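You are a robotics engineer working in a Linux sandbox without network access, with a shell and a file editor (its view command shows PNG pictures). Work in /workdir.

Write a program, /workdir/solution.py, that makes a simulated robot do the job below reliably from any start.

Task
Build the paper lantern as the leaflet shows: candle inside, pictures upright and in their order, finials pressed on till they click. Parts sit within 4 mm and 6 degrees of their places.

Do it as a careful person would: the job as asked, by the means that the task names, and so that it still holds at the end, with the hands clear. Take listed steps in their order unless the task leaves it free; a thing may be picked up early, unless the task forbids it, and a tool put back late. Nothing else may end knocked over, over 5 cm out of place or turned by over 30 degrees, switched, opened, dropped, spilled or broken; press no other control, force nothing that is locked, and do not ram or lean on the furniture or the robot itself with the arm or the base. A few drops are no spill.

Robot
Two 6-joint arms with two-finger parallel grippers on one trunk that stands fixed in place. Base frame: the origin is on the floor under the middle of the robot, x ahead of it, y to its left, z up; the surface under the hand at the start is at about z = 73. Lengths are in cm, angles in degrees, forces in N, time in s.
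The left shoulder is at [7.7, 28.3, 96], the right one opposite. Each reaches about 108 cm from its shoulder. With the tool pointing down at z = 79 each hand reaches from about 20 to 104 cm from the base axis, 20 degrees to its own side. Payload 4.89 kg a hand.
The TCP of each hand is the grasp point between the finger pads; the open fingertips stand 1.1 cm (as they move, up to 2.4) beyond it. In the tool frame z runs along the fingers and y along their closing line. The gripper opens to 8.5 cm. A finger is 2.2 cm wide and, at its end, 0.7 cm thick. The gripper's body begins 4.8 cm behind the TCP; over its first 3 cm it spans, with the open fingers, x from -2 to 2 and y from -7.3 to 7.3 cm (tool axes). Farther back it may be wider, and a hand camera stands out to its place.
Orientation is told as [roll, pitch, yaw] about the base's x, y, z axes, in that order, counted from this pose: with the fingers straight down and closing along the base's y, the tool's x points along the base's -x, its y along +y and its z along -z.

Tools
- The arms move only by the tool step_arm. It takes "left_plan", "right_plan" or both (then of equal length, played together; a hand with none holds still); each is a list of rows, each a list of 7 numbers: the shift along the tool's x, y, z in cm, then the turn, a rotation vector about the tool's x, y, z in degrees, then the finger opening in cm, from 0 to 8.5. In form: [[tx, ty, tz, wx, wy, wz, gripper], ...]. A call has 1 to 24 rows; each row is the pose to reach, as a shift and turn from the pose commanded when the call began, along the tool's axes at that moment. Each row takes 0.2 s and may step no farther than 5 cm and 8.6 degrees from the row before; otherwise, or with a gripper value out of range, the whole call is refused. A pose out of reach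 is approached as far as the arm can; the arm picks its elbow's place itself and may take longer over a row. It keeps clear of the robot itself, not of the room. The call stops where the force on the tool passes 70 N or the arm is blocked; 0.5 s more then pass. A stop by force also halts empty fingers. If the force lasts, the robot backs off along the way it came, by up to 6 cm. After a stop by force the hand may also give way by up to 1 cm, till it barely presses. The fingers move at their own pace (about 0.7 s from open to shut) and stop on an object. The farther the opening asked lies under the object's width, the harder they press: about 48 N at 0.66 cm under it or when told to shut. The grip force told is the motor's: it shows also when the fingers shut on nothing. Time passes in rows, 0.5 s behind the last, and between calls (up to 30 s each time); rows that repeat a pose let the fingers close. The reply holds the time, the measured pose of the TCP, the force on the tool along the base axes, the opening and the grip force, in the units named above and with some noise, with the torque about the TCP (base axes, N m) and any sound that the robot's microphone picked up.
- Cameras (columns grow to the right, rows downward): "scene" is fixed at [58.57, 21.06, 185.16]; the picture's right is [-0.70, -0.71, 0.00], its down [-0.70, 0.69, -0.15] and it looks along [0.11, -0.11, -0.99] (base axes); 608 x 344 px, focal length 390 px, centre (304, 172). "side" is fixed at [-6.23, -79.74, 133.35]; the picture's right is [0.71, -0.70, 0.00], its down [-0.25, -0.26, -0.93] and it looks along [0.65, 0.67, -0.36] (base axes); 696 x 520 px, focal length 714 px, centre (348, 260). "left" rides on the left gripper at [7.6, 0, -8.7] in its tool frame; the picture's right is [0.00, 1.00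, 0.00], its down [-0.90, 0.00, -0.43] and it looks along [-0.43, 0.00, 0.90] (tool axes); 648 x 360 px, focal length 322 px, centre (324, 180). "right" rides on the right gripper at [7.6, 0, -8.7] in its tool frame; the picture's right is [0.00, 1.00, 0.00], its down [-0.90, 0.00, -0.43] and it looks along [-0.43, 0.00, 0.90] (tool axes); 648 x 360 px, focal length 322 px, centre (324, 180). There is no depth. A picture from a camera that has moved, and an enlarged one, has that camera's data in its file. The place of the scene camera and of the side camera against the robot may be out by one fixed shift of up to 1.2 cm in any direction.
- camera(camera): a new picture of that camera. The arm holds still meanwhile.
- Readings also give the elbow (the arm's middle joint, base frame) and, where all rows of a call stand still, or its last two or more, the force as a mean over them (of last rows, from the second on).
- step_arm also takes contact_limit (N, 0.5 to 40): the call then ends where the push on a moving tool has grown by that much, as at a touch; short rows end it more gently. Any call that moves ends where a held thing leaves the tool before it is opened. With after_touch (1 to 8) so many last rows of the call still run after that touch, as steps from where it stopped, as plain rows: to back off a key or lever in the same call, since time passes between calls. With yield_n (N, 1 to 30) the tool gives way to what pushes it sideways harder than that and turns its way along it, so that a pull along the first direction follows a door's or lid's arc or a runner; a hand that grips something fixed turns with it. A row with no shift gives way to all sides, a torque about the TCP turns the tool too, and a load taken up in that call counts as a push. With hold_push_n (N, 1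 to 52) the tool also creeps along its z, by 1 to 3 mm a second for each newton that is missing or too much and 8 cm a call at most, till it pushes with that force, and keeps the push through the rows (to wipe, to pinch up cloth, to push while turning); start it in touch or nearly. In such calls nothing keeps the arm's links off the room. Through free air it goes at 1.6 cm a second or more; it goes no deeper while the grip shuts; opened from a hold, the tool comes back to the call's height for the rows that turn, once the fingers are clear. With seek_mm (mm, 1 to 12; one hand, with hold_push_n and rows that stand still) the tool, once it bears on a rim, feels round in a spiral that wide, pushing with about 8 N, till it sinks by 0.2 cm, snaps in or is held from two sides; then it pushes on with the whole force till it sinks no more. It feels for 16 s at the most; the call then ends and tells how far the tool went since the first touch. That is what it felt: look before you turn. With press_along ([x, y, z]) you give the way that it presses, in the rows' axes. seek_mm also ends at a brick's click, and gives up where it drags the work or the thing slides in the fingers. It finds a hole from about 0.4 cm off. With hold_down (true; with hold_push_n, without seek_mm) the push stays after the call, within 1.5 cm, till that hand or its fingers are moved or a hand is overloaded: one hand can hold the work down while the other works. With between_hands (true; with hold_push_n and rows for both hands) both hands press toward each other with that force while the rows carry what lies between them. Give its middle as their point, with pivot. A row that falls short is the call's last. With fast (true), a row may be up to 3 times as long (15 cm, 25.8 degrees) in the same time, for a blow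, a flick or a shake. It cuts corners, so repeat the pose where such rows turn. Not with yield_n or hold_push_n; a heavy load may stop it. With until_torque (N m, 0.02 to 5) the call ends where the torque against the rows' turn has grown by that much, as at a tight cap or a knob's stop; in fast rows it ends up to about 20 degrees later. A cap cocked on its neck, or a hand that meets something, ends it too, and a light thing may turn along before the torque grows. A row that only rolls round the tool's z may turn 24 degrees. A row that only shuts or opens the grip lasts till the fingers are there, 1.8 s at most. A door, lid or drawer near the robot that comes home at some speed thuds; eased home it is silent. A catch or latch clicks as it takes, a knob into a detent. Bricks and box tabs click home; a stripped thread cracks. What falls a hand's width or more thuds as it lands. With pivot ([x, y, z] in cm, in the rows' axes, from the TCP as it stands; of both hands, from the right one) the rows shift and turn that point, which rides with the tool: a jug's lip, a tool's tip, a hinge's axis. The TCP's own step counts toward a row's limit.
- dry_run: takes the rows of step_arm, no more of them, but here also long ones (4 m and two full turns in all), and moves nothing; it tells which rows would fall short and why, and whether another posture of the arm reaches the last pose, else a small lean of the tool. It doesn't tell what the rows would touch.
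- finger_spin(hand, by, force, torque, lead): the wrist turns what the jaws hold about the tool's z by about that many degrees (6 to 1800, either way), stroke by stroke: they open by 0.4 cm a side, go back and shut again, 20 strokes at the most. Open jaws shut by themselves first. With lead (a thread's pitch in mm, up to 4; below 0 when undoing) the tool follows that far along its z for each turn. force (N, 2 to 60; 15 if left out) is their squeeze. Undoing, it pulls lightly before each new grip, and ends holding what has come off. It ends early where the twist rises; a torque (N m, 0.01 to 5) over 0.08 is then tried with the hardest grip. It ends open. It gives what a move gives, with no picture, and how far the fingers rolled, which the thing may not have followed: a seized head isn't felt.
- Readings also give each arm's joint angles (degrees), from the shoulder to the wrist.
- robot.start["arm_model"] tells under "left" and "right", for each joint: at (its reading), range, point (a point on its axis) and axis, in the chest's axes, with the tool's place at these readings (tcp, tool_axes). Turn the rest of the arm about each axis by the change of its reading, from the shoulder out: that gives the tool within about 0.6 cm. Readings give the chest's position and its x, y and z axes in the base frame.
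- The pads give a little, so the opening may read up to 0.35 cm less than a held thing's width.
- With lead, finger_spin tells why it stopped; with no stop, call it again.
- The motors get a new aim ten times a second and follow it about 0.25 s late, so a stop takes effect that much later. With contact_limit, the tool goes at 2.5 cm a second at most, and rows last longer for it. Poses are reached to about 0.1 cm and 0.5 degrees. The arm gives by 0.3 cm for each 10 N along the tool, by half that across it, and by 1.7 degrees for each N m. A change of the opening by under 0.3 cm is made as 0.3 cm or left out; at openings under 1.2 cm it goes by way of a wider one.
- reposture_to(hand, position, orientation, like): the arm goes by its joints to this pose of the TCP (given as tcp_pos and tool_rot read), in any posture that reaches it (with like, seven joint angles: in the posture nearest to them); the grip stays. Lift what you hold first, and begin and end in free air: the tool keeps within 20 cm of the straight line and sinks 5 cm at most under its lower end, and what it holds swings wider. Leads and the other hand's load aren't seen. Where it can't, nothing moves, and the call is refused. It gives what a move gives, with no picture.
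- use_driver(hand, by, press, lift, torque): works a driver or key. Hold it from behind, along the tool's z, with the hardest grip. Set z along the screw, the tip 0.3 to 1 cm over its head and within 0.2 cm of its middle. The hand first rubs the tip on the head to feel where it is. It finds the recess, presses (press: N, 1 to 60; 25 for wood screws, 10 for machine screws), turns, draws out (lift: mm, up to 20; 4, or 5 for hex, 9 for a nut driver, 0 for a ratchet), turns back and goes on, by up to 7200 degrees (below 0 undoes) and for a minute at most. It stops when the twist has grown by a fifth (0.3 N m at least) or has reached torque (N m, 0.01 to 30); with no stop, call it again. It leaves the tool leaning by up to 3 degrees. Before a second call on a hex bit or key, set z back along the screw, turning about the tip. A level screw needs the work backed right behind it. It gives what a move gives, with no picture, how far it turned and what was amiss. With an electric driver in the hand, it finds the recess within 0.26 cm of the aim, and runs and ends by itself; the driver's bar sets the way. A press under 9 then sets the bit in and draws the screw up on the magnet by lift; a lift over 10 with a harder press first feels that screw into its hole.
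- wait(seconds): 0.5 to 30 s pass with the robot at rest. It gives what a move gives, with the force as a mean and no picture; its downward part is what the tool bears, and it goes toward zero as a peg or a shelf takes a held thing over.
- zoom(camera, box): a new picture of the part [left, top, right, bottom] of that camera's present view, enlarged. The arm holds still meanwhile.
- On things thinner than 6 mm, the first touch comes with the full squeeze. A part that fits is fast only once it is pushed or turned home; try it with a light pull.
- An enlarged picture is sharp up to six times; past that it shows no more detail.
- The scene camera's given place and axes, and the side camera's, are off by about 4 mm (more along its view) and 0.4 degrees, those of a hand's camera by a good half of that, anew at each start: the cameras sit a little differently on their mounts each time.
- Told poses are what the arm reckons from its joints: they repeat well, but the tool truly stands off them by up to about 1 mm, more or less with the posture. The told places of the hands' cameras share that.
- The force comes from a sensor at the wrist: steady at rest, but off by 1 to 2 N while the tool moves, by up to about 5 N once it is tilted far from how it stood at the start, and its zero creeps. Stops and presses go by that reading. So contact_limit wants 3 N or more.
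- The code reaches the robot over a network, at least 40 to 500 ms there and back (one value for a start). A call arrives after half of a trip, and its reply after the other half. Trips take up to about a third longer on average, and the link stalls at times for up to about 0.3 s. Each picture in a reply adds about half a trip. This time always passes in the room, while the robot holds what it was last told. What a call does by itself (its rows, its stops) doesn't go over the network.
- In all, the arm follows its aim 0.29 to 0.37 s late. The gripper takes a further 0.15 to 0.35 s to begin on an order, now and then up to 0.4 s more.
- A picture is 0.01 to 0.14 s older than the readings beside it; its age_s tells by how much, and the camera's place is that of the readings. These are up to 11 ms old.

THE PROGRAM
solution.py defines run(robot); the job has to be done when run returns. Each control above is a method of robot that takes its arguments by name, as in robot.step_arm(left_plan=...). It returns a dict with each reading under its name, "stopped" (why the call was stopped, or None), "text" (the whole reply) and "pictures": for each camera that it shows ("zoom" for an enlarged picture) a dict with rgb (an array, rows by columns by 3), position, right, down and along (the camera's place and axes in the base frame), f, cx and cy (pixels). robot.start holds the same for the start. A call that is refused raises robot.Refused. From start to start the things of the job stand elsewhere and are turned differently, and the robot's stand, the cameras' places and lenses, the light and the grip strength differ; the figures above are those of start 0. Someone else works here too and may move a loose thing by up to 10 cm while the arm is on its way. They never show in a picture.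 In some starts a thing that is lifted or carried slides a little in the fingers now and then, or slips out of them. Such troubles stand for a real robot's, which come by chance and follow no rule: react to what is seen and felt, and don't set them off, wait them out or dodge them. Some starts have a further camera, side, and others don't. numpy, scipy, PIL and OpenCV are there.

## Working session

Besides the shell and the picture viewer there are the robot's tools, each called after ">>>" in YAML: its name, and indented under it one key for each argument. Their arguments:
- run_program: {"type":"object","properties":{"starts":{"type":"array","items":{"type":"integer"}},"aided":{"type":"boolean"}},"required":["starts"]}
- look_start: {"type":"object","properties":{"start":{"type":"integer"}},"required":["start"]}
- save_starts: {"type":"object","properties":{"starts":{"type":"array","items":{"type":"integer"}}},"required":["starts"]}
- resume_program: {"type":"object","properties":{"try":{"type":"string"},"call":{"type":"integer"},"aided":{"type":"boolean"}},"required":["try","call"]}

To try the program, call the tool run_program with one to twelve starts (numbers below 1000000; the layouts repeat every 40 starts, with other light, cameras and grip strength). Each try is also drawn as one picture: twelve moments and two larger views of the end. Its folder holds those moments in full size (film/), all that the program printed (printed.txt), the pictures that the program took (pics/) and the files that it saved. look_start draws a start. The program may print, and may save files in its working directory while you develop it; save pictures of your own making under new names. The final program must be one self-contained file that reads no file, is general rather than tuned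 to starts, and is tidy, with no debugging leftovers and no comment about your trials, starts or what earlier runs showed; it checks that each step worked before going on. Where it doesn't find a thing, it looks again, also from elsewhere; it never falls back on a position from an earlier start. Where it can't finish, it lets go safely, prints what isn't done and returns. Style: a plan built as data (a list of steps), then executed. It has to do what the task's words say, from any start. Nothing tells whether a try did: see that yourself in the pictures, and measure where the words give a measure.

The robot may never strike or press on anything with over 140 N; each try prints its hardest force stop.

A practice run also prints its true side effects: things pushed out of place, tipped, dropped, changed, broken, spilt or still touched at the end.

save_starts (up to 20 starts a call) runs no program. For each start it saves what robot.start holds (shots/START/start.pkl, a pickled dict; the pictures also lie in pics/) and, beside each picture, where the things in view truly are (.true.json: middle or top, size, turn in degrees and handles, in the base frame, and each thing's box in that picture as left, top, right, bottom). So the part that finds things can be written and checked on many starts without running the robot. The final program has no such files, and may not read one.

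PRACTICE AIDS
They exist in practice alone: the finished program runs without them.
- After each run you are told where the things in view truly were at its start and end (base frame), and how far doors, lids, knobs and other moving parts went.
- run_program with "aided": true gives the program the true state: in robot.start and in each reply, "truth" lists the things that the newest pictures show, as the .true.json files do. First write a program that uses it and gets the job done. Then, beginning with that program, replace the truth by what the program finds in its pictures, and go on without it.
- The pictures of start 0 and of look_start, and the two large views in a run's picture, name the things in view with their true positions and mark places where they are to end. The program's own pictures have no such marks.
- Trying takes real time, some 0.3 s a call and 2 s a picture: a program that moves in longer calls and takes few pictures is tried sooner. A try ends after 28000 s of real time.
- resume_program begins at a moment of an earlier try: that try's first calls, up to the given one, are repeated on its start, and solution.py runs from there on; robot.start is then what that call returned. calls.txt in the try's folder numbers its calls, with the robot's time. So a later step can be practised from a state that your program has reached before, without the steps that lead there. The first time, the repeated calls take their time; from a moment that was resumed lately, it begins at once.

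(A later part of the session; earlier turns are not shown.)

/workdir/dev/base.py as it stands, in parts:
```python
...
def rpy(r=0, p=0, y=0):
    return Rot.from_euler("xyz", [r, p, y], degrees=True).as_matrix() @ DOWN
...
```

View /workdir/dev/a.png

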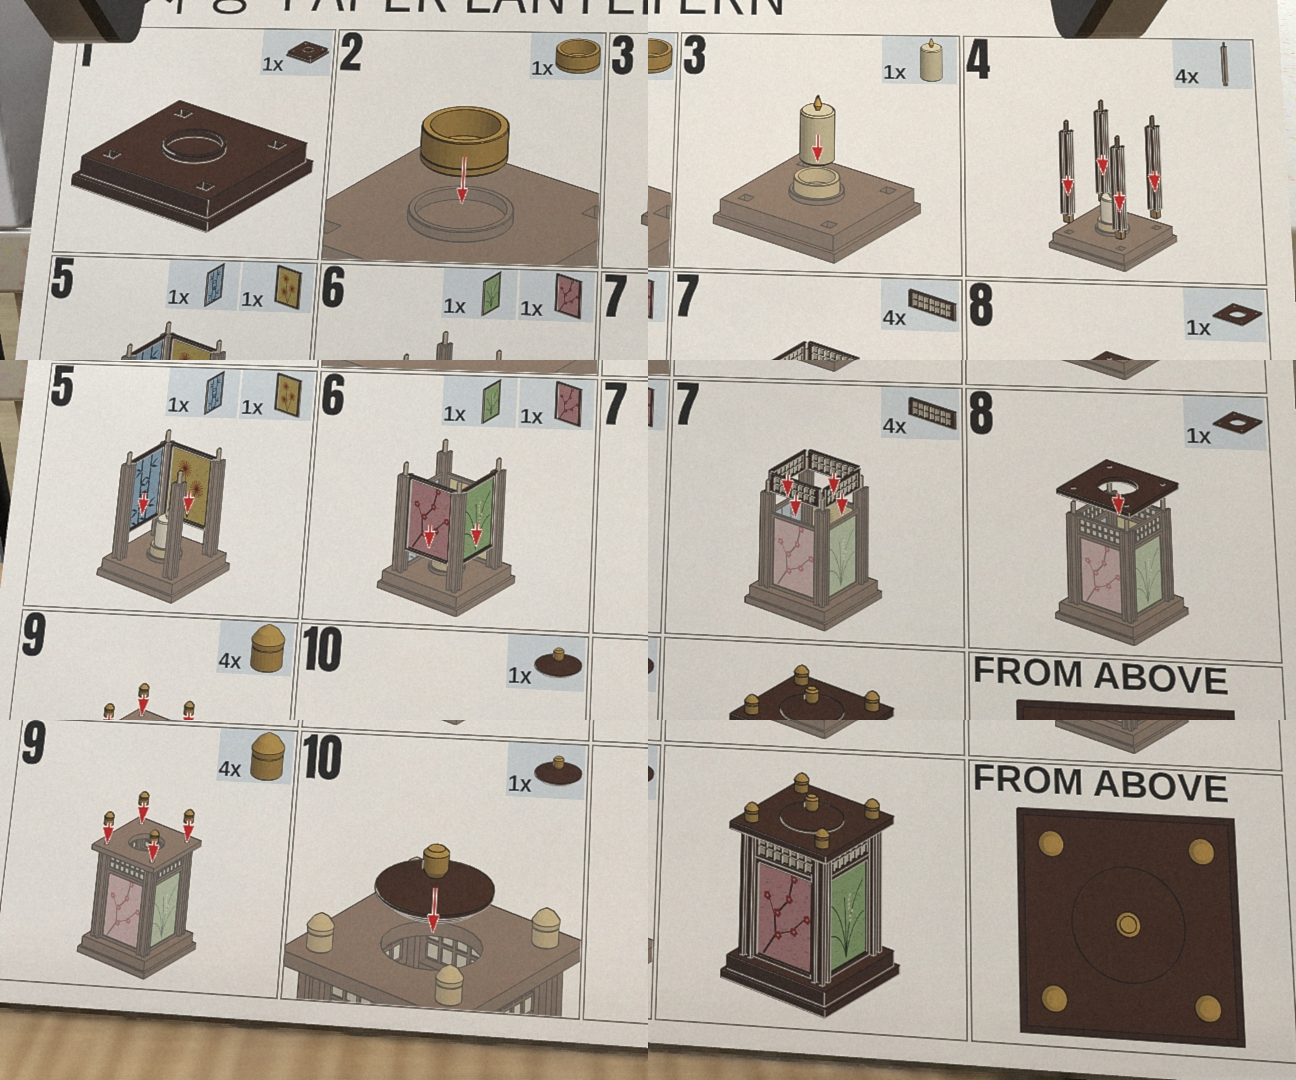

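View /workdir/dev/b.png

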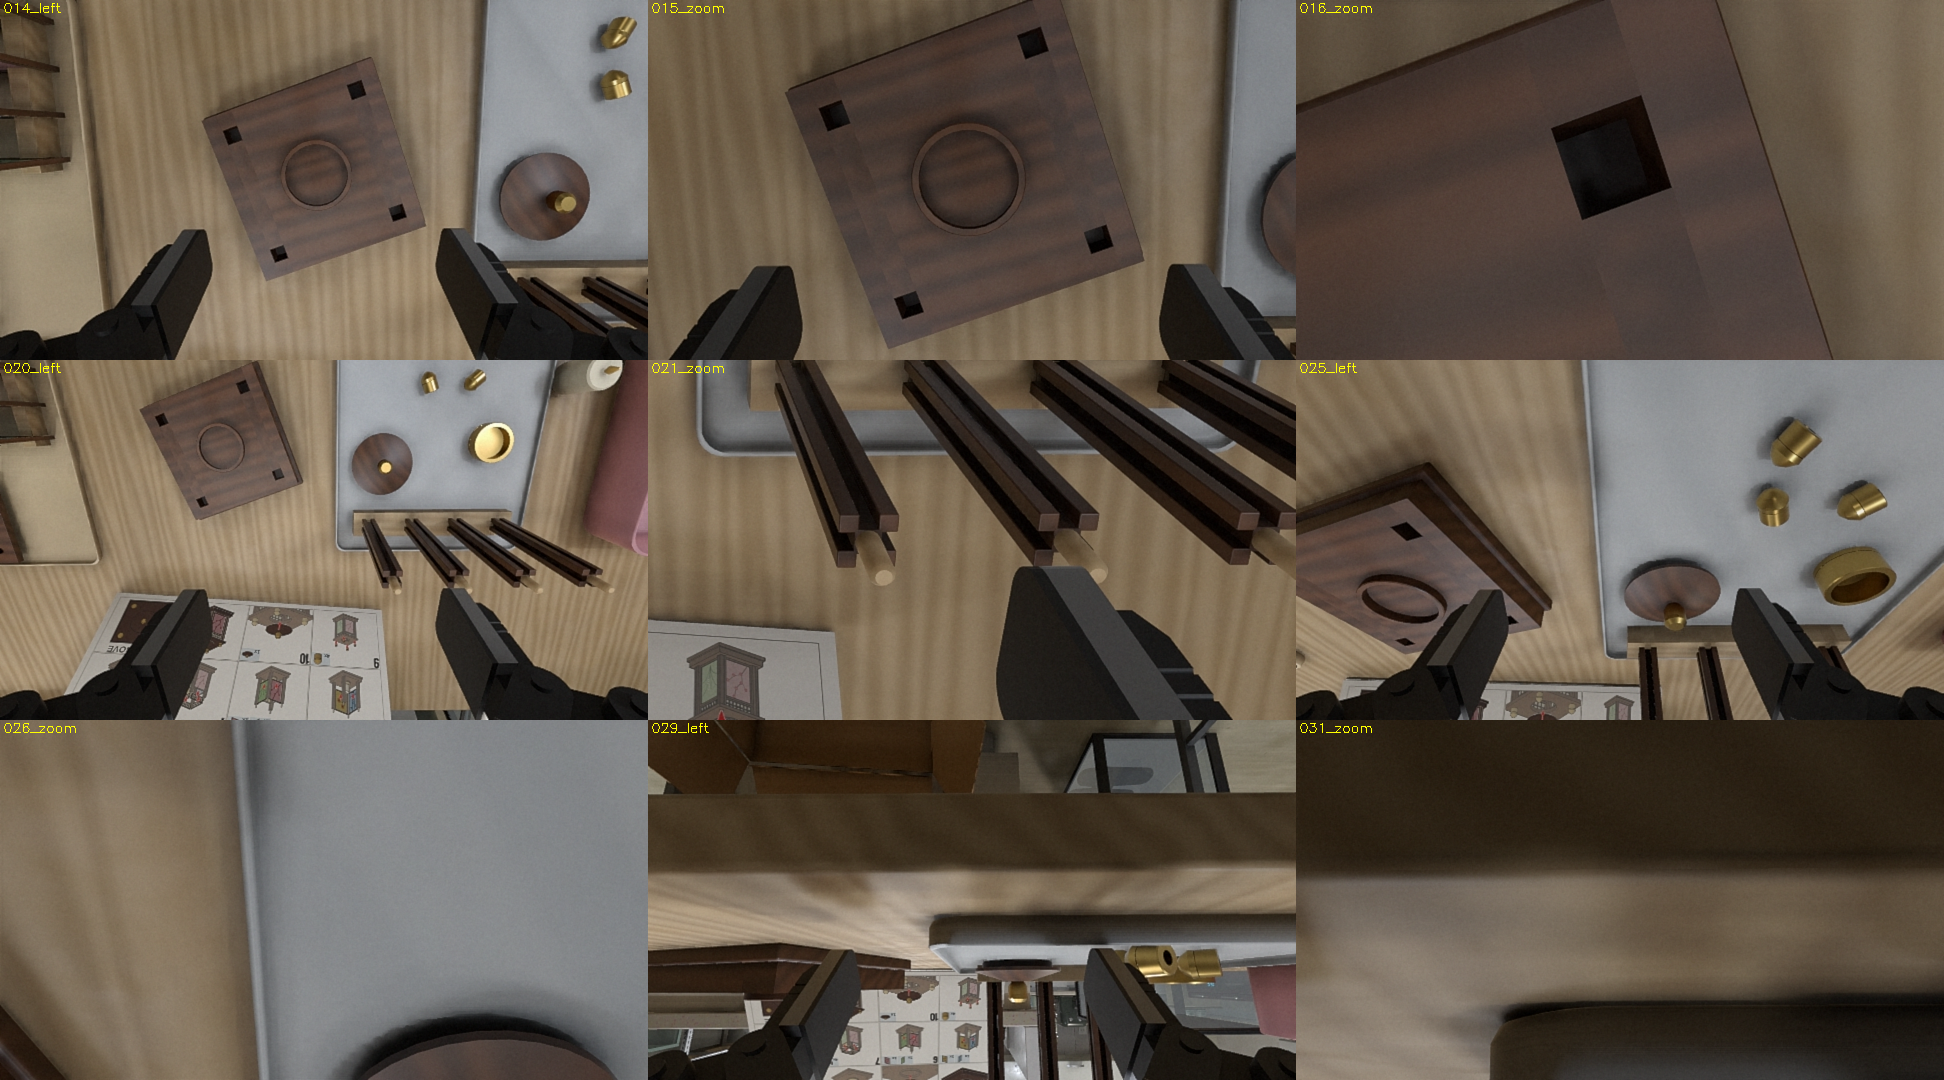

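```bash
cd /workdir; tail -c 300 runs/005_start0/pics/020_left.json; echo; cat runs/005_start0/calls.txt | sed -n 14,20p; python3 - <<'EOF'
import pickle, numpy as np, cv2, sys
sys.path.insert(0,'dev')
from base import *
ims=[]
for i in range(12):
    s=pickle.load(open(f'/workdir/shots/{i}/start.pkl','rb'))
    o=[]
    for h in ['left','right']:
        c=s['pictures'][h]; R=np.array(s['arm_model'][h]['tool_axes']); 
        R2=rpy(*s[h+'_tool_rot'])
        t=R2.T@(np.array(c['position'])-s[h+'_tcp_pos'])
        o.append((np.round(t,2),np.round(R2.T@c['along'],4),np.round(R2.T@c['right'],4)))
    print(i,*o[0],'|',*o[1],s['left_opening'])
    ims.append(cv2.resize(s['pictures']['left']['rgb'][215:285,150:230],None,fx=4,fy=4,interpolation=cv2.INTER_CUBIC))
M=np.vstack([np.hstack(ims[k:k+4]) for k in range(0,12,4)])
cv2.imwrite('dev/a.png',M[:,:,::-1])
EOF
```

```text
{"position": [78.53, 25.14, 118.4], "right": [0.0026, 1.0, -0.0018], "down": [0.9394, -0.0019, 0.343], "along": [0.343, -0.0025, -0.9394], "f": 321.5, "cx": 324.0, "cy": 180.0, "age_s": 0.024}
14 12.5 s zoom
15 14.6 s step_arm
16 16.6 s step_arm
17 16.9 s camera
18 17.4 s zoom
19 20.5 s step_arm
20 23.3 s step_arm
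0 [ 7.6  -0.13 -8.6 ] [-4.296e-01  2.000e-04  9.030e-01] [-1.e-04  1.e+00 -3.e-04] | [ 7.45 -0.04 -8.76] [-4.303e-01  9.000e-04  9.027e-01] [ 9.e-04  1.e+00 -5.e-04] 8.52
1 [ 7.53 -0.08 -8.61] [-4.305e-01 -5.000e-04  9.026e-01] [-1.e-04  1.e+00  6.e-04] | [ 7.51  0.03 -8.73] [-0.4302  0.      0.9027] [4.e-04 1.e+00 3.e-04] 8.51
2 [ 7.59  0.1  -8.63] [-0.4304  0.002   0.9025] [ 0.0011  1.     -0.0016] | [ 7.66  0.02 -8.73] [-4.303e-01  9.000e-04  9.027e-01] [ 6.e-04  1.e+00 -7.e-04] 8.53
3 [ 7.62  0.08 -8.62] [-0.4312 -0.0014  0.9023] [-1.9e-03  1.0e+00  7.0e-04] | [ 7.62 -0.04 -8.71] [-0.4304 -0.002   0.9026] [-2.8e-03  1.0e+00  9.0e-04] 8.51
4 [ 7.71 -0.02 -8.61] [-0.4301 -0.0014  0.9028] [-0.0011  1.      0.0011] | [ 7.56 -0.14 -8.73] [-0.43   -0.0012  0.9029] [-1.5e-03  1.0e+00  6.0e-04] 8.52
5 [ 7.46 -0.01 -8.61] [-0.4307 -0.0023  0.9025] [-0.0019  1.      0.0017] | [ 7.58  0.08 -8.72] [-0.4306 -0.002   0.9025] [-0.0018  1.      0.0013] 8.53
6 [ 7.5   0.05 -8.61] [-4.313e-01  3.000e-04  9.022e-01] [8.e-04 1.e+00 0.e+00] | [ 7.59  0.05 -8.73] [-4.303e-01  7.000e-04  9.027e-01] [ 1.4e-03  1.0e+00 -1.0e-04] 8.52
7 [ 7.64  0.05 -8.61] [-4.307e-01 -4.000e-04  9.025e-01] [-1.6e-03  1.0e+00 -4.0e-04] | [ 7.63 -0.07 -8.74] [-4.311e-01 -4.000e-04  9.023e-01] [-1.2e-03  1.0e+00 -1.0e-04] 8.51
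8 [ 7.63  0.07 -8.6 ] [-0.429  -0.001   0.9033] [-1.1e-03  1.0e+00  6.0e-04] | [ 7.59 -0.07 -8.71] [-4.293e-01 -1.000e-04  9.031e-01] [1.e-04 1.e+00 3.e-04] 8.51
9 [ 7.69  0.01 -8.6 ] [-0.4306 -0.0012  0.9025] [-1.2e-03  1.0e+00  8.0e-04] | [ 7.54 -0.11 -8.76] [-4.291e-01 -4.000e-04  9.032e-01] [-1.1e-03  1.0e+00 -1.0e-04] 8.51
10 [ 7.63 -0.08 -8.63] [-4.293e-01 -8.000e-04  9.032e-01] [-8.e-04  1.e+00  5.e-04] | [ 7.49  0.   -8.73] [-4.297e-01 -6.000e-04  9.030e-01] [-1.2e-03  1.0e+00  1.0e-04] 8.51
11 [ 7.64  0.05 -8.65] [-4.308e-01 -3.000e-04  9.024e-01] [4.e-04 1.e+00 6.e-04] | [ 7.63 -0.07 -8.74] [-0.4309 -0.001   0.9025] [-5.e-04  1.e+00  8.e-04] 8.53
```

View /workdir/dev/a.png

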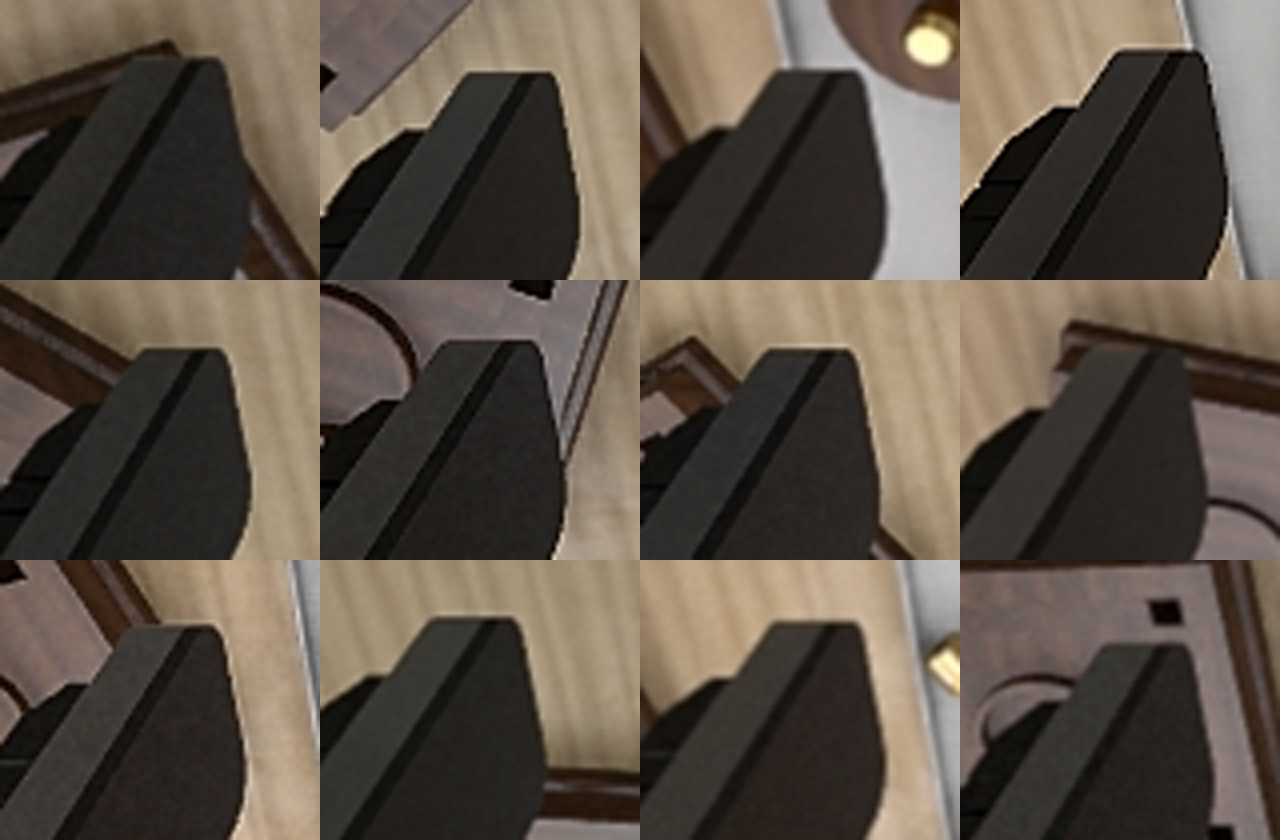

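```bash
cd /workdir; cat > dev/base.py <<'EOF'
import math, pickle, time
import cv2
import numpy as np
from scipy.spatial.transform import Rotation as Rot

DOWN = np.diag([-1.0, 1.0, -1.0])
UP = np.array([0.0, 0.0, 1.0])
MIRROR = np.diag([1.0, -1.0, 1.0])
def rpy(r=0, p=0, y=0):
    return Rot.from_euler("xyz", [r, p, y], degrees=True).as_matrix() @ DOWN
def tool(yaw, lean=0.0):
    """lean>0: fingers lean to the heading yaw, camera below; lean<0 camera above."""
    return rpy(0, -lean, yaw)
BASE = np.array([6.0, 42.0, 96.0]); UPPER, FORE, SIDE, WRIST, HAND = 42.5, 39.2, 13.4, 10.0, 24.2
LIM = np.array([[-170, 170], [-95, 112], [2, 164], [-66, 273], [-170, 170], [-175, 175]], float)
def fk(side, q):
    q1, q2, q3, q4, q5, q6 = np.radians(q)
    u = np.array([math.cos(q1), -math.sin(q1), 0]); v = np.cross(UP, u)
    d = lambda a: UP * math.cos(a) + u * math.sin(a)
    b = q2 + q3 - q4 + math.pi / 2
    w = d(b); t = d(b + math.pi / 2) * math.sin(q5) - v * math.cos(q5)
    p = BASE + UPPER * d(q2) + FORE * d(q2 + q3) - SIDE * v + WRIST * w + HAND * t
    x = -w * math.cos(q6) + np.cross(t, w) * math.sin(q6)
    R = np.column_stack([x, np.cross(t, x), t])
    return (p, R) if side == "left" else (MIRROR @ p, MIRROR @ R @ MIRROR)
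def ik(side, p, R):
    p = np.asarray(p, float)
    if side == "right": p, R = MIRROR @ p, MIRROR @ R @ MIRROR
    t = R[:, 2]; W = p - HAND * t - BASE
    rho = math.hypot(W[0], W[1])
    if rho < SIDE + 1: return None
    phi = math.atan2(W[1], W[0]) + math.asin(SIDE / rho)
    u = np.array([math.cos(phi), math.sin(phi), 0]); v = np.cross(UP, u)
    q5 = math.acos(np.clip(-t @ v, -1, 1))
    b = math.atan2(-t[2], t @ u)
    w = UP * math.cos(b) + u * math.sin(b)
    r, z = (W - WRIST * w) @ u, (W - WRIST * w)[2]
    c = (r * r + z * z - UPPER ** 2 - FORE ** 2) / (2 * UPPER * FORE)
    if abs(c) > 1: return None
    q3 = math.acos(c)
    q2 = math.atan2(r, z) - math.atan2(FORE * math.sin(q3), UPPER + FORE * c)
    q6 = math.atan2(R[:, 0] @ np.cross(t, w), -R[:, 0] @ w)
    q = np.degrees([-phi, q2, q3, q2 + q3 + math.pi / 2 - b, q5, q6])
    return q if np.all((q > LIM[:, 0]) & (q < LIM[:, 1])) else None

class Arm:
    def __init__(s, robot, side):
        s.robot, s.side = robot, side
        s.take(robot.start)
        s.p, s.R = s.mp.copy(), s.mR.copy()
        s.g = min(8.5, s.opening); s.shots = []
    def take(s, r):
        s.r = r
        s.mp = np.array(r[s.side + "_tcp_pos"], float)
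        s.mR = rpy(*r[s.side + "_tool_rot"])
        s.opening = r[s.side + "_opening"]
        s.F = np.array(r[s.side + "_wrist_force"], float)
    def play(s, poses, g, **kw):
        for k in range(0, len(poses), 24):
            part = poses[k:k + 24]
            rows = [[float(v) for v in (*(s.R.T @ (p - s.p)), *Rot.from_matrix(s.R.T @ R).as_rotvec(degrees=True), g)] for p, R in part]
            r = s.robot.step_arm(**{s.side + "_plan": rows}, **kw)
            s.take(r); s.g = g
            s.p, s.R = part[-1]
            if r["stopped"] or np.linalg.norm(s.p - s.mp) > 0.6:
                print("STOP", r["stopped"], s.p - s.mp)
                s.p, s.R = s.mp.copy(), s.mR.copy()
                break
        return r
    def move(s, p=None, R=None, g=None, step=4.5, ang=8.0, hold=0, **kw):
        p = s.p if p is None else np.array(p, float)
        R = s.R if R is None else R
        w = Rot.from_matrix(s.R.T @ R).as_rotvec()
        n = max(1, int(math.ceil(max(np.linalg.norm(p - s.p) / step, np.degrees(np.linalg.norm(w)) / ang))))
        return s.play([(s.p + (p - s.p) * k / n, s.R @ Rot.from_rotvec(w * k / n).as_matrix()) for k in list(range(1, n + 1)) + [n] * hold], s.g if g is None else g, **kw)
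    def swing(s, p, R, g=None):
        a, b = ik(s.side, s.p, s.R), ik(s.side, p, R)
        assert b is not None, ("unreachable", p)
        n = 1
        while True:
            P = [fk(s.side, a + (b - a) * k / n) for k in range(n + 1)]
            if all(np.linalg.norm(x[0] - y[0]) < 4.6 and Rot.from_matrix(x[1].T @ y[1]).magnitude() < 0.142 for x, y in zip(P, P[1:])): break
            n += 1
        return s.play(P[1:], s.g if g is None else g)
    def shot(s, P=None, k=1, tag=""):
        if k == 1:
            r = s.robot.camera(camera=s.side); c = r["pictures"][s.side]
        else:
            d = CAMR.T @ (s.mR.T @ (np.array(P) - s.mp) - CAMP)
            u, v = 324 + 321.5 * d[0] / d[2], 180 + 321.5 * d[1] / d[2]
            w, h = 324 / k, 180 / k
            u = min(max(u, w), 648 - w); v = min(max(v, h), 360 - h)
            r = s.robot.zoom(camera=s.side, box=[u - w, v - h, u + w, v + h]); c = r["pictures"]["zoom"]
        c = dict(c, tp=s.mp.copy(), tR=s.mR.copy(), cp=s.p.copy(), cR=s.R.copy(), side=s.side, tag=tag, opening=s.opening, keys=list(r.keys()), q=s.r[s.side + "_joint angles"])
        s.shots.append(c)
        return c
    def view(s, P, yaw, lean, dist, up=0.0):
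        R = tool(yaw, lean)
        d = CAMR @ np.array([0, -math.sin(math.radians(up)), math.cos(math.radians(up))])
        p = np.array(P) - R @ (CAMP + dist * d)
        if ik(s.side, p, R) is None:
            print("skip", P, yaw, lean); return False
        s.swing(p, R); s.move(hold=1)
        return True
CAMP = np.array([7.6, 0, -8.7]); _a = math.asin(0.43)
CAMR = np.column_stack([[0, 1, 0], [-math.cos(_a), 0, -0.43], [-0.43, 0, math.cos(_a)]])
EOF
python3 - <<'EOF'
import sys,pickle; sys.path.insert(0,'/workdir/dev')
from base import *
for i in range(4):
    s=pickle.load(open(f'/workdir/shots/{i}/start.pkl','rb'))
    for h in ['left','right']:
        q=np.delete(s[h+'_joint angles'],2); p,R=fk(h,q)
        print(np.round(p-s[h+'_tcp_pos'],2), np.round(ik(h,s[h+'_tcp_pos'],rpy(*s[h+'_tool_rot']))-q,1))
print(ik('left',[88,14.03,99.99],rpy(-.1,-34.8,-.1)))
print(np.linalg.det(CAMR))
EOF
cat dev/base.py > solution.py; cat >> solution.py <<'EOF'

def run(robot):
    L, Rr = Arm(robot, "left"), Arm(robot, "right")
    T = {t["name"]: t for t in robot.start["truth"]} if isinstance(robot.start["truth"], list) else None
    print(type(robot.start["truth"]), str(robot.start["truth"])[:600])
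    P = np.array(T["lantern plinth"]["centre"]) + [0, 0, 1.2]
    for A, home in ((L, [55, 40, 110]), (Rr, [55, -40, 110])):
        A.move([A.p[0], A.p[1], 108])
        for yaw, lean, dist in [(0,0,30),(0,15,34),(-45,0,30),(45,0,30),(-90,-10,30),(90,-10,30),(140,-25,28),(-140,-25,28),(130,-45,28),(-130,-45,28),(20,-10,26)]:
            if A.view(P, yaw, lean, dist, 8):
                A.shot(P, 1.5, "plinth")
        A.move([A.p[0], A.p[1], 105]) if ik(A.side,[A.p[0], A.p[1], 105],A.R) is not None else None
        A.swing(home, tool(0))
    pickle.dump(L.shots + Rr.shots, open("shots.pkl", "wb"))
    print(L.shots[0]["keys"])
EOF
```

```text
[ 0.   -0.01  0.05] [-0.   0.   0.1  0.1 -0.  -0. ]
[-0.02 -0.01  0.02] [ 0.  0. -0.  0.  0.  0.]
[ 0.    0.01 -0.06] [ 0.  -0.  -0.1 -0.1  0.   0. ]
[-0.    0.03  0.02] [-0. -0.  0.  0.  0. -0.]
[ 0.01  0.02 -0.02] [-0.  -0.  -0.  -0.1 -0.1 -0. ]
[-0.03  0.02 -0.01] [-0. -0. -0.  0.  0. -0.]
[ 0.05  0.05 -0.  ] [ 0.  -0.1  0.1  0.   0.   0. ]
[0.02 0.01 0.01] [-0.  -0.   0.1  0.   0.  -0. ]
[ 11.7759834   40.49922641  70.55863385 145.31533606  96.53382786
   9.62901236]
1.0
```

>>> run_program:
  starts: [23]
  aided: true

```text
start 23: the program ran to its end; ended at 135 s after 76 calls; force stops 0; side effects: none; picture: runs/006_start23/film.png
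truly, at the start (base frame, cm): lantern plinth middle [76.7, -2.7, 74.8], turned 5.0 degrees; lantern post middle [92.0, 39.5, 84.0], turned -90.0 degrees; lantern post middle [92.0, 33.5, 84.0], turned -90.0 degrees; lantern post middle [92.0, 27.5, 84.0], turned -90.0 degrees; lantern post middle [92.0, 21.5, 84.0], turned -90.0 degrees; plum panel middle [71.1, -25.9, 80.1], turned -86.0 degrees; lattice strip middle [79.8, -38.1, 75.1], turned -86.0 degrees; orchid panel middle [79.1, -25.4, 80.1], turned -86.0 degrees; lattice strip middle [75.8, -38.4, 75.1], turned -86.0 degrees; chrysanthemum panel middle [67.1, -26.1, 80.1], turned -86.0 degrees; lattice strip middle [71.8, -38.6, 75.1], turned -86.0 degrees; bamboo panel middle [75.1, -25.6, 80.1], turned -86.0 degrees; lattice strip middle [67.8, -38.9, 75.1], turned -86.0 degrees; candle holder middle [86.0, 20.4, 74.5], turned -66.0 degrees; battery candle middle [76.2, 41.7, 77.4], turned -67.0 degrees; top frame middle [89.4, -36.1, 74.9], turned -86.0 degrees
truly, at the end (base frame, cm): lantern plinth middle [76.7, -2.7, 74.8], turned 5.0 degrees; lantern post middle [92.0, 39.5, 84.0], turned -90.0 degrees; lantern post middle [92.0, 33.5, 84.0], turned -90.0 degrees; lantern post middle [92.0, 27.5, 84.0], turned -90.0 degrees; lantern post middle [92.0, 21.5, 84.0], turned -90.0 degrees; plum panel middle [71.1, -25.9, 80.1], turned -86.0 degrees; lattice strip middle [79.8, -38.1, 75.1], turned -86.0 degrees; orchid panel middle [79.1, -25.4, 80.1], turned -86.0 degrees; lattice strip middle [75.8, -38.4, 75.1], turned -86.0 degrees; chrysanthemum panel middle [67.1, -26.1, 80.1], turned -86.0 degrees; lattice strip middle [71.8, -38.6, 75.1], turned -86.0 degrees; bamboo panel middle [75.1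, -25.6, 80.1], turned -86.0 degrees; lattice strip middle [67.8, -38.9, 75.1], turned -86.0 degrees; candle holder middle [86.0, 20.4, 74.5], turned -66.0 degrees; battery candle middle [76.2, 41.7, 77.4], turned -67.0 degrees; top frame middle [89.4, -36.1, 74.9], turned -86.0 degrees
<class 'list'> [{'name': 'lantern plinth', 'centre': [76.7, -2.7, 74.8], 'size': [16.0, 16.0, 3.7], 'yaw': 5.0, 'tilt': 0, 'foot_top_z': [73.0, 76.7]}, {'name': 'lantern post', 'centre': [92.0, 39.5, 84.0], 'size': [1.8, 1.8, 21.0], 'yaw': -90.0, 'tilt': 0, 'foot_top_z': [73.5, 94.5]}, {'name': 'lantern post', 'centre': [92.0, 33.5, 84.0], 'size': [1.8, 1.8, 21.0], 'yaw': -90.0, 'tilt': 0, 'foot_top_z': [73.5, 94.5]}, {'name': 'lantern post', 'centre': [92.0, 27.5, 84.0], 'size': [1.8, 1.8, 21.0], 'yaw': -90.0, 'tilt': 0, 'foot_top_z': [73.5, 94.5]}, {'name': 'lantern post', 'centre': [92.0, 21.5, 84.0], 'si
STOP None [-2.71964209 -5.87908655  4.65313867]
['stopped', 'text', '1.50 times; it has an f, cx and cy of its own', 'truth', 'pictures']
```

```bash
cd /workdir; ls runs/006_start23; cat runs/006_start23/calls.txt | tr '\n' ';' | cut -c1-1700; python3 - <<'EOF'
import sys,pickle; sys.path.insert(0,'/workdir/dev')
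from base import *
import glob
S=pickle.load(open(glob.glob('runs/006_start23/**/shots.pkl',recursive=True)[0],'rb'))
print()
for c in S:
    Rc=np.column_stack([c['right'],c['down'],c['along']])
    print(c['side'][0],np.round(c['tR'].T@(c['position']-c['tp']),2), np.round(Rot.from_matrix((c['tR']@CAMR).T@Rc).as_rotvec(degrees=True),2),'cmd err',np.round(c['tp']-c['cp'],2),np.round(Rot.from_matrix(c['tR']@c['cR'].T).as_rotvec(degrees=True),2),c['f'],c['cx'],c['cy'],c['q'][4:])
ims=[cv2.resize(c['rgb'],None,fx=.5,fy=.5,interpolation=cv2.INTER_AREA) for c in S]
while len(ims)%5: ims.append(ims[0]*0)
cv2.imwrite('dev/a.png',np.vstack([np.hstack(ims[k:k+5]) for k in range(0,len(ims),5)])[:,:,::-1])
EOF
```

```text
calls.txt
film
film.png
pics
printed.txt
shots.pkl
solution.py
1 1.5 s step_arm;2 3.9 s step_arm;3 4.9 s step_arm;4 5.0 s zoom;5 6.3 s step_arm;6 7.3 s step_arm;7 7.4 s zoom;8 9.3 s step_arm;9 10.4 s step_arm;10 10.4 s zoom;11 13.5 s step_arm;12 14.6 s step_arm;13 14.7 s zoom;14 18.8 s step_arm;15 19.9 s step_arm;16 19.9 s zoom;17 25.2 s step_arm;18 26.3 s step_arm;19 26.4 s zoom;20 28.6 s step_arm;21 29.7 s step_arm;22 29.8 s zoom;23 35.3 s step_arm;24 38.4 s step_arm;25 39.4 s step_arm;26 39.5 s zoom;27 45.1 s step_arm;28 48.3 s step_arm;29 49.4 s step_arm;30 49.5 s zoom;31 55.0 s step_arm;32 56.5 s step_arm;33 57.5 s step_arm;34 57.6 s zoom;35 60.5 s step_arm;36 61.6 s step_arm;37 61.7 s zoom;38 65.4 s step_arm;39 66.2 s step_arm;40 68.5 s step_arm;41 69.6 s step_arm;42 69.6 s zoom;43 71.6 s step_arm;44 73.5 s step_arm;45 73.5 s zoom;46 75.5 s step_arm;47 76.5 s step_arm;48 76.6 s zoom;49 79.7 s step_arm;50 80.8 s step_arm;51 80.8 s zoom;52 85.0 s step_arm;53 86.0 s step_arm;54 86.1 s zoom;55 91.6 s step_arm;56 92.6 s step_arm;57 92.7 s zoom;58 95.0 s step_arm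;59 96.0 s step_arm;60 96.1 s zoom;61 101.6 s step_arm;62 104.7 s step_arm;63 105.8 s step_arm;64 105.8 s zoom;65 111.4 s step_arm;66 114.4 s step_arm;67 115.5 s step_arm;68 115.6 s zoom;69 121.1 s step_arm;70 124.4 s step_arm;71 125.5 s step_arm;72 125.5 s zoom;73 130.4 s step_arm;74 131.5 s step_arm;75 131.6 s zoom;76 135.1 s step_arm;

l [ 7.6  -0.11 -8.62] [ 0.01 -0.07 -0.04] cmd err [0.   0.02 0.01] [0. 0. 0.] 482.3 324.3 248.0 [95.1, 90.0, 23.5]
l [ 7.66 -0.1  -8.63] [-0.01  0.   -0.04] cmd err [-0.04  0.01  0.  ] [ 0.1  -0.1   0.03] 482.3 324.8 248.0 [121.7, 97.1, 27.2]
l [ 7.56 -0.11 -8.62] [ 0.02 -0.05  0.01] cmd err [-0.01  0.01 -0.01] [-0.35  0.07  0.2 ] 482.3 322.3 248.7 [95.6, 89.7, -22.2]
l [ 7.63 -0.02 -8.6 ] [ 0.04 -0.05  0.02] cmd err [ 0.   -0.02 -0.01] [ 0.07  0.07 -0.  ] 482.3 324.3 247.6 [93.5, 90.0, 69.0]
l [ 7.5  -0.05 -8.64] [-0.11 -0.04 -0.07] cmd err [ 0.   -0.04 -0.05] [-0.1  -0.1  -0.02] 482.3 324.6 248.9 [80.2, 98.8, -62.7]
l [ 7.63  0.04 -8.59] [ 0.07  0.01 -0.01] cmd err [-0.   -0.02 -0.02] [ 0.2  -0.1  -0.08] 482.3 323.6 248.4 [102.6, 80.7, 109.2]
l [ 7.55  0.1  -8.64] [ 0.01  0.02 -0.06] cmd err [-0.02  0.04 -0.03] [-0.07  0.06 -0.14] 482.3 324.4 248.5 [146.0, 81.1, 160.5]
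l [ 7.45  0.   -8.66] [-0.1   0.05  0.05] cmd err [ 0.03 -0.01  0.04] [-0.  -0.   0.1] 482.3 324.3 247.4 [113.7, 114.0, -107.1]
l [ 7.52  0.1  -8.64] [ 0.01  0.05 -0.01] cmd err [-0.02  0.02 -0.01] [ 0.24  0.02 -0.06] 482.3 323.7 249.4 [179.9, 62.8, 148.7]
l [ 7.56 -0.1  -8.69] [-0.03 -0.   -0.08] cmd err [ 0.01  0.01 -0.01] [-0.  -0.   0.1] 482.3 285.9 200.7 [123.8, 115.6, -22.5]
l [ 7.6  -0.08 -8.62] [ 0.05 -0.01  0.01] cmd err [-0.04  0.07 -0.04] [0.06 0.13 0.08] 482.3 325.9 246.9 [79.5, 83.6, 39.6]
r [ 7.5  -0.07 -8.73] [-0.03  0.01 -0.02] cmd err [-0.02  0.02  0.  ] [-0.1 -0.   0.1] 482.3 323.8 247.5 [99.1, 90.1, 19.8]
r [ 7.53 -0.05 -8.72] [ 0.   -0.04 -0.08] cmd err [-0.   -0.03  0.01] [ 0.  -0.1  0.1] 482.3 323.8 248.4 [124.8, 96.0, 23.0]
r [ 7.52  0.   -8.72] [-0.04 -0.04 -0.04] cmd err [-0.01 -0.    0.08] [ 0.14  0.   -0.  ] 482.3 324.4 247.6 [98.0, 89.9, 65.4]
r [ 7.53 -0.1  -8.73] [ 0.04  0.04 -0.02] cmd err [-0.01  0.    0.02] [ 0.21 -0.07 -0.1 ] 482.3 324.6 249.0 [99.4, 89.8, -25.9]
r [ 7.54  0.07 -8.73] [-0.09 -0.01 -0.02] cmd err [-0.04  0.   -0.02] [-0.1   0.1  -0.08] 482.3 322.8 248.2 [104.7, 80.5, 105.5]
r [ 7.63 -0.06 -8.72] [ 0.02  0.03 -0.04] cmd err [-0.01 -0.    0.03] [-0.2   0.1  -0.12] 482.3 324.8 246.6 [87.4, 99.3, -65.9]
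r [ 7.67  0.01 -8.69] [-0.01  0.03 -0.06] cmd err [-0.01  0.01  0.02] [-0.   0.  -0.2] 482.3 324.4 247.9 [119.7, 113.6, -110.6]
r [ 7.61  0.08 -8.73] [-0.04  0.03  0.04] cmd err [-0.03 -0.02 -0.  ] [ 0.13 -0.02  0.34] 482.3 322.8 247.8 [147.2, 79.1, 155.9]
r [ 7.63 -0.02 -8.65] [-0.01  0.07  0.02] cmd err [0.04 0.   0.03] [-0.12 -0.01 -0.17] 482.3 324.4 246.6 [112.6, 135.1, -89.1]
r [ 7.6   0.08 -8.73] [-0.08  0.01 -0.01] cmd err [-0.02  0.04 -0.02] [0.09 0.11 0.14] 482.3 322.2 247.6 [178.7, 59.2, 143.5]
r [ 7.53 -0.06 -8.74] [-0.02 -0.03 -0.02] cmd err [ 0.   -0.02  0.02] [0.19 0.07 0.07] 482.3 324.6 247.8 [77.9, 89.9, -0.6]
```

View /workdir/dev/a.png

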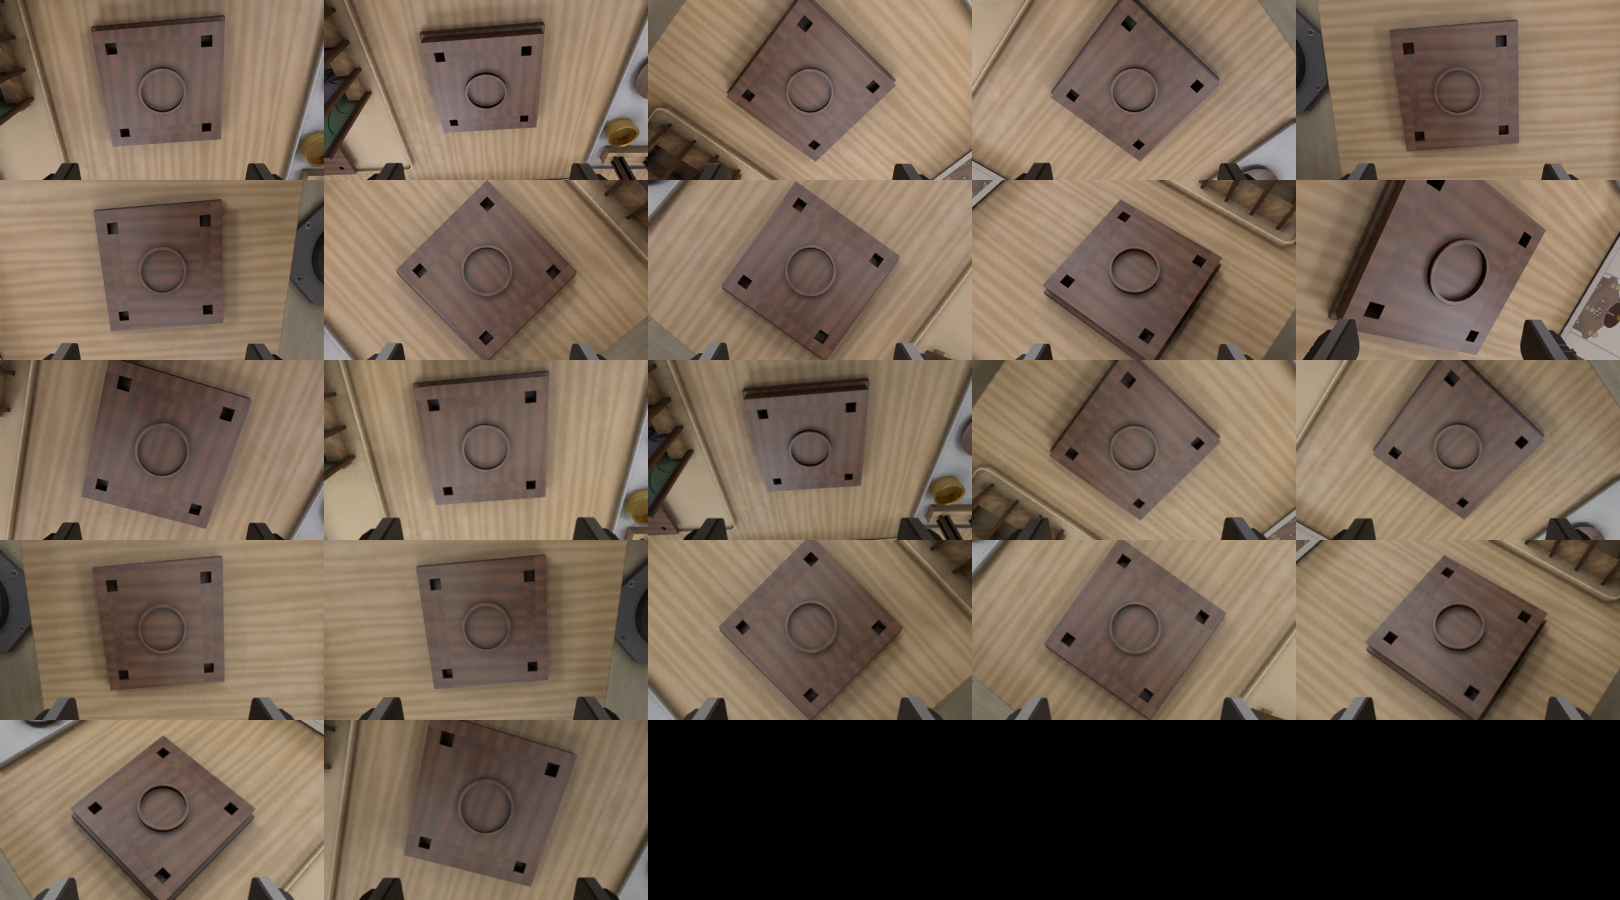

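```bash
cd /workdir; cat > dev/vis0.py <<'EOF'
from base import *
from scipy.optimize import least_squares
from scipy.ndimage import gaussian_filter1d
def proj(C, R, c, P):
    d = (P - C) @ R
    return np.stack([c["cx"] + c["f"] * d[..., 0] / d[..., 2], c["cy"] + c["f"] * d[..., 1] / d[..., 2]], -1)
def sample(img, uv):
    return cv2.remap(img, (uv[..., 0] - 0.5).astype(np.float32), (uv[..., 1] - 0.5).astype(np.float32), cv2.INTER_LINEAR, borderMode=cv2.BORDER_REPLICATE)
def find_edges(c, C, R, P, T, N, pol, reach):
    uv = proj(C, R, c, P); t = proj(C, R, c, P + 0.01 * T) - uv; t /= np.linalg.norm(t, axis=1)[:, None] + 1e-12
    n = np.stack([-t[:, 1], t[:, 0]], 1)
    n *= np.sign(np.sum(n * (proj(C, R, c, P + 0.01 * N) - uv), 1) + 1e-12)[:, None]
    s = np.arange(-reach - 2, reach + 2.01, 0.5)
    img = c["rgb"].astype(np.float32)
    prof = np.mean([sample(img, uv[:, None] + s[None, :, None] * n[:, None] + k * t[:, None]) for k in (-1.5, 0, 1.5)], 0)
    g = gaussian_filter1d(prof, 1.5, axis=1, order=1) * 2
    sc = np.where(pol[:, None] == 0, np.linalg.norm(g, axis=2) / 1.73, g.mean(2) * pol[:, None])
    k = np.argmax(sc[:, 4:-4], 1) + 4; i = np.arange(len(P))
    a, b, d = sc[i, k - 1], sc[i, k], sc[i, k + 1]
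    off = s[k] + 0.5 * np.clip(0.5 * (a - d) / np.minimum(a - 2 * b + d, -1e-6), -1, 1)
    h, w = img.shape[:2]
    ok = (b > 2) & (b >= a) & (b >= d) & (uv[:, 0] > 3) & (uv[:, 0] < w - 3) & (uv[:, 1] > 3) & (uv[:, 1] < h - 3)
    return uv + off[:, None] * n, n, ok, b
def square(cx, cy, z, h, n, trim=0.75):
    P, T, N = [], [], []
    for a in range(4):
        u = np.array([math.cos(a * math.pi / 2), math.sin(a * math.pi / 2), 0]); v = np.cross(UP, u)
        for s in np.linspace(-trim, trim, n):
            P.append(np.array([cx, cy, z]) + h * u + h * s * v); T.append(v); N.append(u)
    return np.array(P), np.array(T), np.array(N)
def Rz(a): return Rot.from_euler("z", a, degrees=True).as_matrix()
EOF
cat > dev/ba.py <<'EOF'
import sys; sys.path.insert(0,'/workdir/dev')
from vis0 import *
S=pickle.load(open(sys.argv[1],'rb'))
x0=np.array([float(v) for v in sys.argv[2:5]]+[76,5.5,0.6]+[0]*12+[0,0,0])
def model(x):
    parts=[square(a*x[4],b*x[4],0,x[5],4,0.6) for a in(-1,1) for b in(-1,1)]
    P,T,N=[np.vstack([p[i] for p in parts])@Rz(x[2]).T for i in range(3)]
    return P+[x[0],x[1],x[3]],T,N
for mode in ['cam','tcp']:
    def cam(c,x):
        k=6 if c['side']=='left' else 12
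        R=np.column_stack([c['right'],c['down'],c['along']]); U,_,V=np.linalg.svd(R); R=U@V
        tR=R@CAMR.T
        C=c['position'] if mode=='cam' else c['tp']+tR@CAMP
        return C+tR@x[k:k+3]+(x[18:21] if k==12 else 0), R@Rot.from_rotvec(x[k+3:k+6],degrees=True).as_matrix()
    x=x0.copy()
    for reach in [12,8,4,2,2]:
        P,T,N=model(x)
        M=[find_edges(c,*cam(c,x),P,T,N,np.ones(len(P)),reach) for c in S]
        def res(x):
            P=model(x)[0]
            return np.concatenate([np.sum((proj(*cam(c,x),c,P)-m[0])*m[1],1)[m[2]] for c,m in zip(S,M)])
        x=least_squares(res,x,loss='soft_l1',f_scale=0.5).x
    print(mode,np.round(x[:6],3),'\n L',np.round(x[6:12],3),'\n R',np.round(x[12:18],3),'off',np.round(x[18:],3),'rms',np.sqrt(np.mean(res(x)**2)))
    out=[]
    for c,m in zip(S,M):
        def r1(d):
            y=x.copy(); y[:3]+=d
            return np.sum((proj(*cam(c,y),c,model(y)[0])-m[0])*m[1],1)[m[2]]
        o=least_squares(r1,np.zeros(3),loss='soft_l1',f_scale=0.5); out.append([*o.x,np.sqrt(np.mean(o.fun**2))])
    print(np.round(np.array(out).T,2))
EOF
python3 dev/ba.py runs/006_start23/shots.pkl 76.7 -2.7 5
```

```text
cam [76.627 -2.822  4.434 75.943  5.512  0.625] 
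 L [ 0.328 -0.124 -0.378 -0.057  0.169  0.067] 
 R [-0.14  -0.126 -0.042 -0.078  0.078  0.373] off [-0.144  0.026 -0.108] rms 0.3000254251057721
[[-0.   -0.   -0.01  0.01 -0.01  0.   -0.01  0.01  0.    0.    0.01 -0.
   0.01 -0.02  0.01  0.   -0.01  0.01 -0.    0.02 -0.03  0.01]
 [-0.01  0.01  0.01  0.02 -0.   -0.02 -0.   -0.02  0.01  0.01 -0.01 -0.
   0.    0.01  0.   -0.01 -0.02 -0.    0.    0.   -0.01  0.03]
 [ 0.01  0.04  0.03 -0.02  0.   -0.02 -0.   -0.03 -0.    0.01 -0.    0.02
   0.03  0.06 -0.03  0.01 -0.   -0.01 -0.03  0.02 -0.01  0.03]
 [ 0.16  0.21  0.16  0.16  0.21  0.25  0.2   0.17  0.12  0.26  0.21  0.29
   0.37  0.23  0.26  0.17  0.18  0.16  0.17  0.26  0.33  0.19]]
tcp [76.68  -2.737  4.857 76.031  5.516  0.625] 
 L [ 0.307 -0.09  -0.407 -0.069  0.147 -0.37 ] 
 R [-0.194 -0.106 -0.085 -0.01   0.107 -0.055] off [-0.028  0.058 -0.003] rms 0.31984227126894266
[[-0.02  0.02  0.01 -0.01 -0.02  0.01 -0.    0.02  0.02  0.   -0.02 -0.02
   0.02  0.01 -0.02 -0.01  0.    0.01 -0.    0.03 -0.02  0.  ]
 [ 0.02  0.    0.   -0.   -0.01 -0.    0.01 -0.02  0.01 -0.01 -0.    0.01
   0.   -0.   -0.01 -0.01 -0.02  0.01 -0.   -0.   -0.01  0.02]
 [ 0.    0.    0.02 -0.03  0.   -0.01  0.01 -0.02  0.03  0.01 -0.    0.01
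   0.01  0.05 -0.04  0.01 -0.    0.   -0.03  0.03 -0.01  0.03]
 [ 0.16  0.19  0.18  0.15  0.21  0.23  0.2   0.17  0.14  0.22  0.2   0.29
   0.38  0.23  0.27  0.18  0.18  0.16  0.18  0.34  0.33  0.2 ]]
```

```bash
cd /workdir; cat dev/base.py > solution.py; cat >> solution.py <<'EOF'

def run(robot):
    L, Rr = Arm(robot, "left"), Arm(robot, "right")
    Rr.move([55, -30, 108]); L.move([55, 25, 108])
    # gripper seen by the other hand
    L.swing([60, 10, 105], tool(0))
    Rr.view([58, 10, 112], 90, 55, 36); Rr.shot([58,10,112],1,"grip side")
    L.swing([60, 10, 105], tool(90)); Rr.shot([58,10,112],1,"grip open")
    L.move(g=3.5,hold=2); Rr.shot([60,10,110],2,"grip 3.5")
    L.move(g=0,hold=2); Rr.shot([60,10,110],2,"grip 0")
    L.move(g=8.5)
    L.swing([60, 30, 105], tool(0))
    Rr.swing([55,-30,108],tool(0))
    # rack
    Rr.view([67.1,-26.1,80],4,35,24,5); Rr.shot([67.1,-26.1,80],1.4,"panel"); Rr.shot([67.8,-38.9,75.1],4,"strip")
    Rr.swing([60,-30,104],tool(0))
    Rr.view([73,-26,86.8],94,-10,22,10); Rr.shot([73,-26,86.8],1.3,"panel tops")
    Rr.view([89.4,-36.1,75.4],4,10,28,8); Rr.shot([89.4,-36.1,75.4],1.5,"frame")
    Rr.swing([55,-30,108],tool(0))
    # posts
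    L.view([92,24.5,92],4,40,20,8); L.shot([92,24.5,92.5],3,"post top")
    L.view([92,24.5,76],4,35,22,8); L.shot([92,24.5,76],3,"post foot")
    L.swing([70,30,108],tool(0))
    L.swing([80,30,108],tool(-150,-25))
    L.view([92,21.5,93],-150,-35,17,0); L.shot([92,21.5,93],6,"post above")
    L.view([80,30,74],-150,-30,40,0); L.shot([80,30,74],1,"tray")
    L.swing([70,30,108],tool(0))
    L.swing([76,23.5,86],tool(4,45),g=3.5)
    L.move([92,21.5,84],tool(0,45),step=2); L.move(g=0,hold=2); print(L.r["text"])
    L.shot(None,1,"held")
    L.move([92,21.5,90],step=1); L.move([80,10,92])
    L.shot([80,10,84],3,"held")
    Rr.view([80,10,83],90,50,25,8); Rr.shot([80,10,83],6,"tenon")
    Rr.shot([80,10,101],5,"pin")
    Rr.shot([80,10,101],1,"all")
    pickle.dump(L.shots + Rr.shots, open("shots.pkl", "wb"))
EOF
```

```text
(no output)
```

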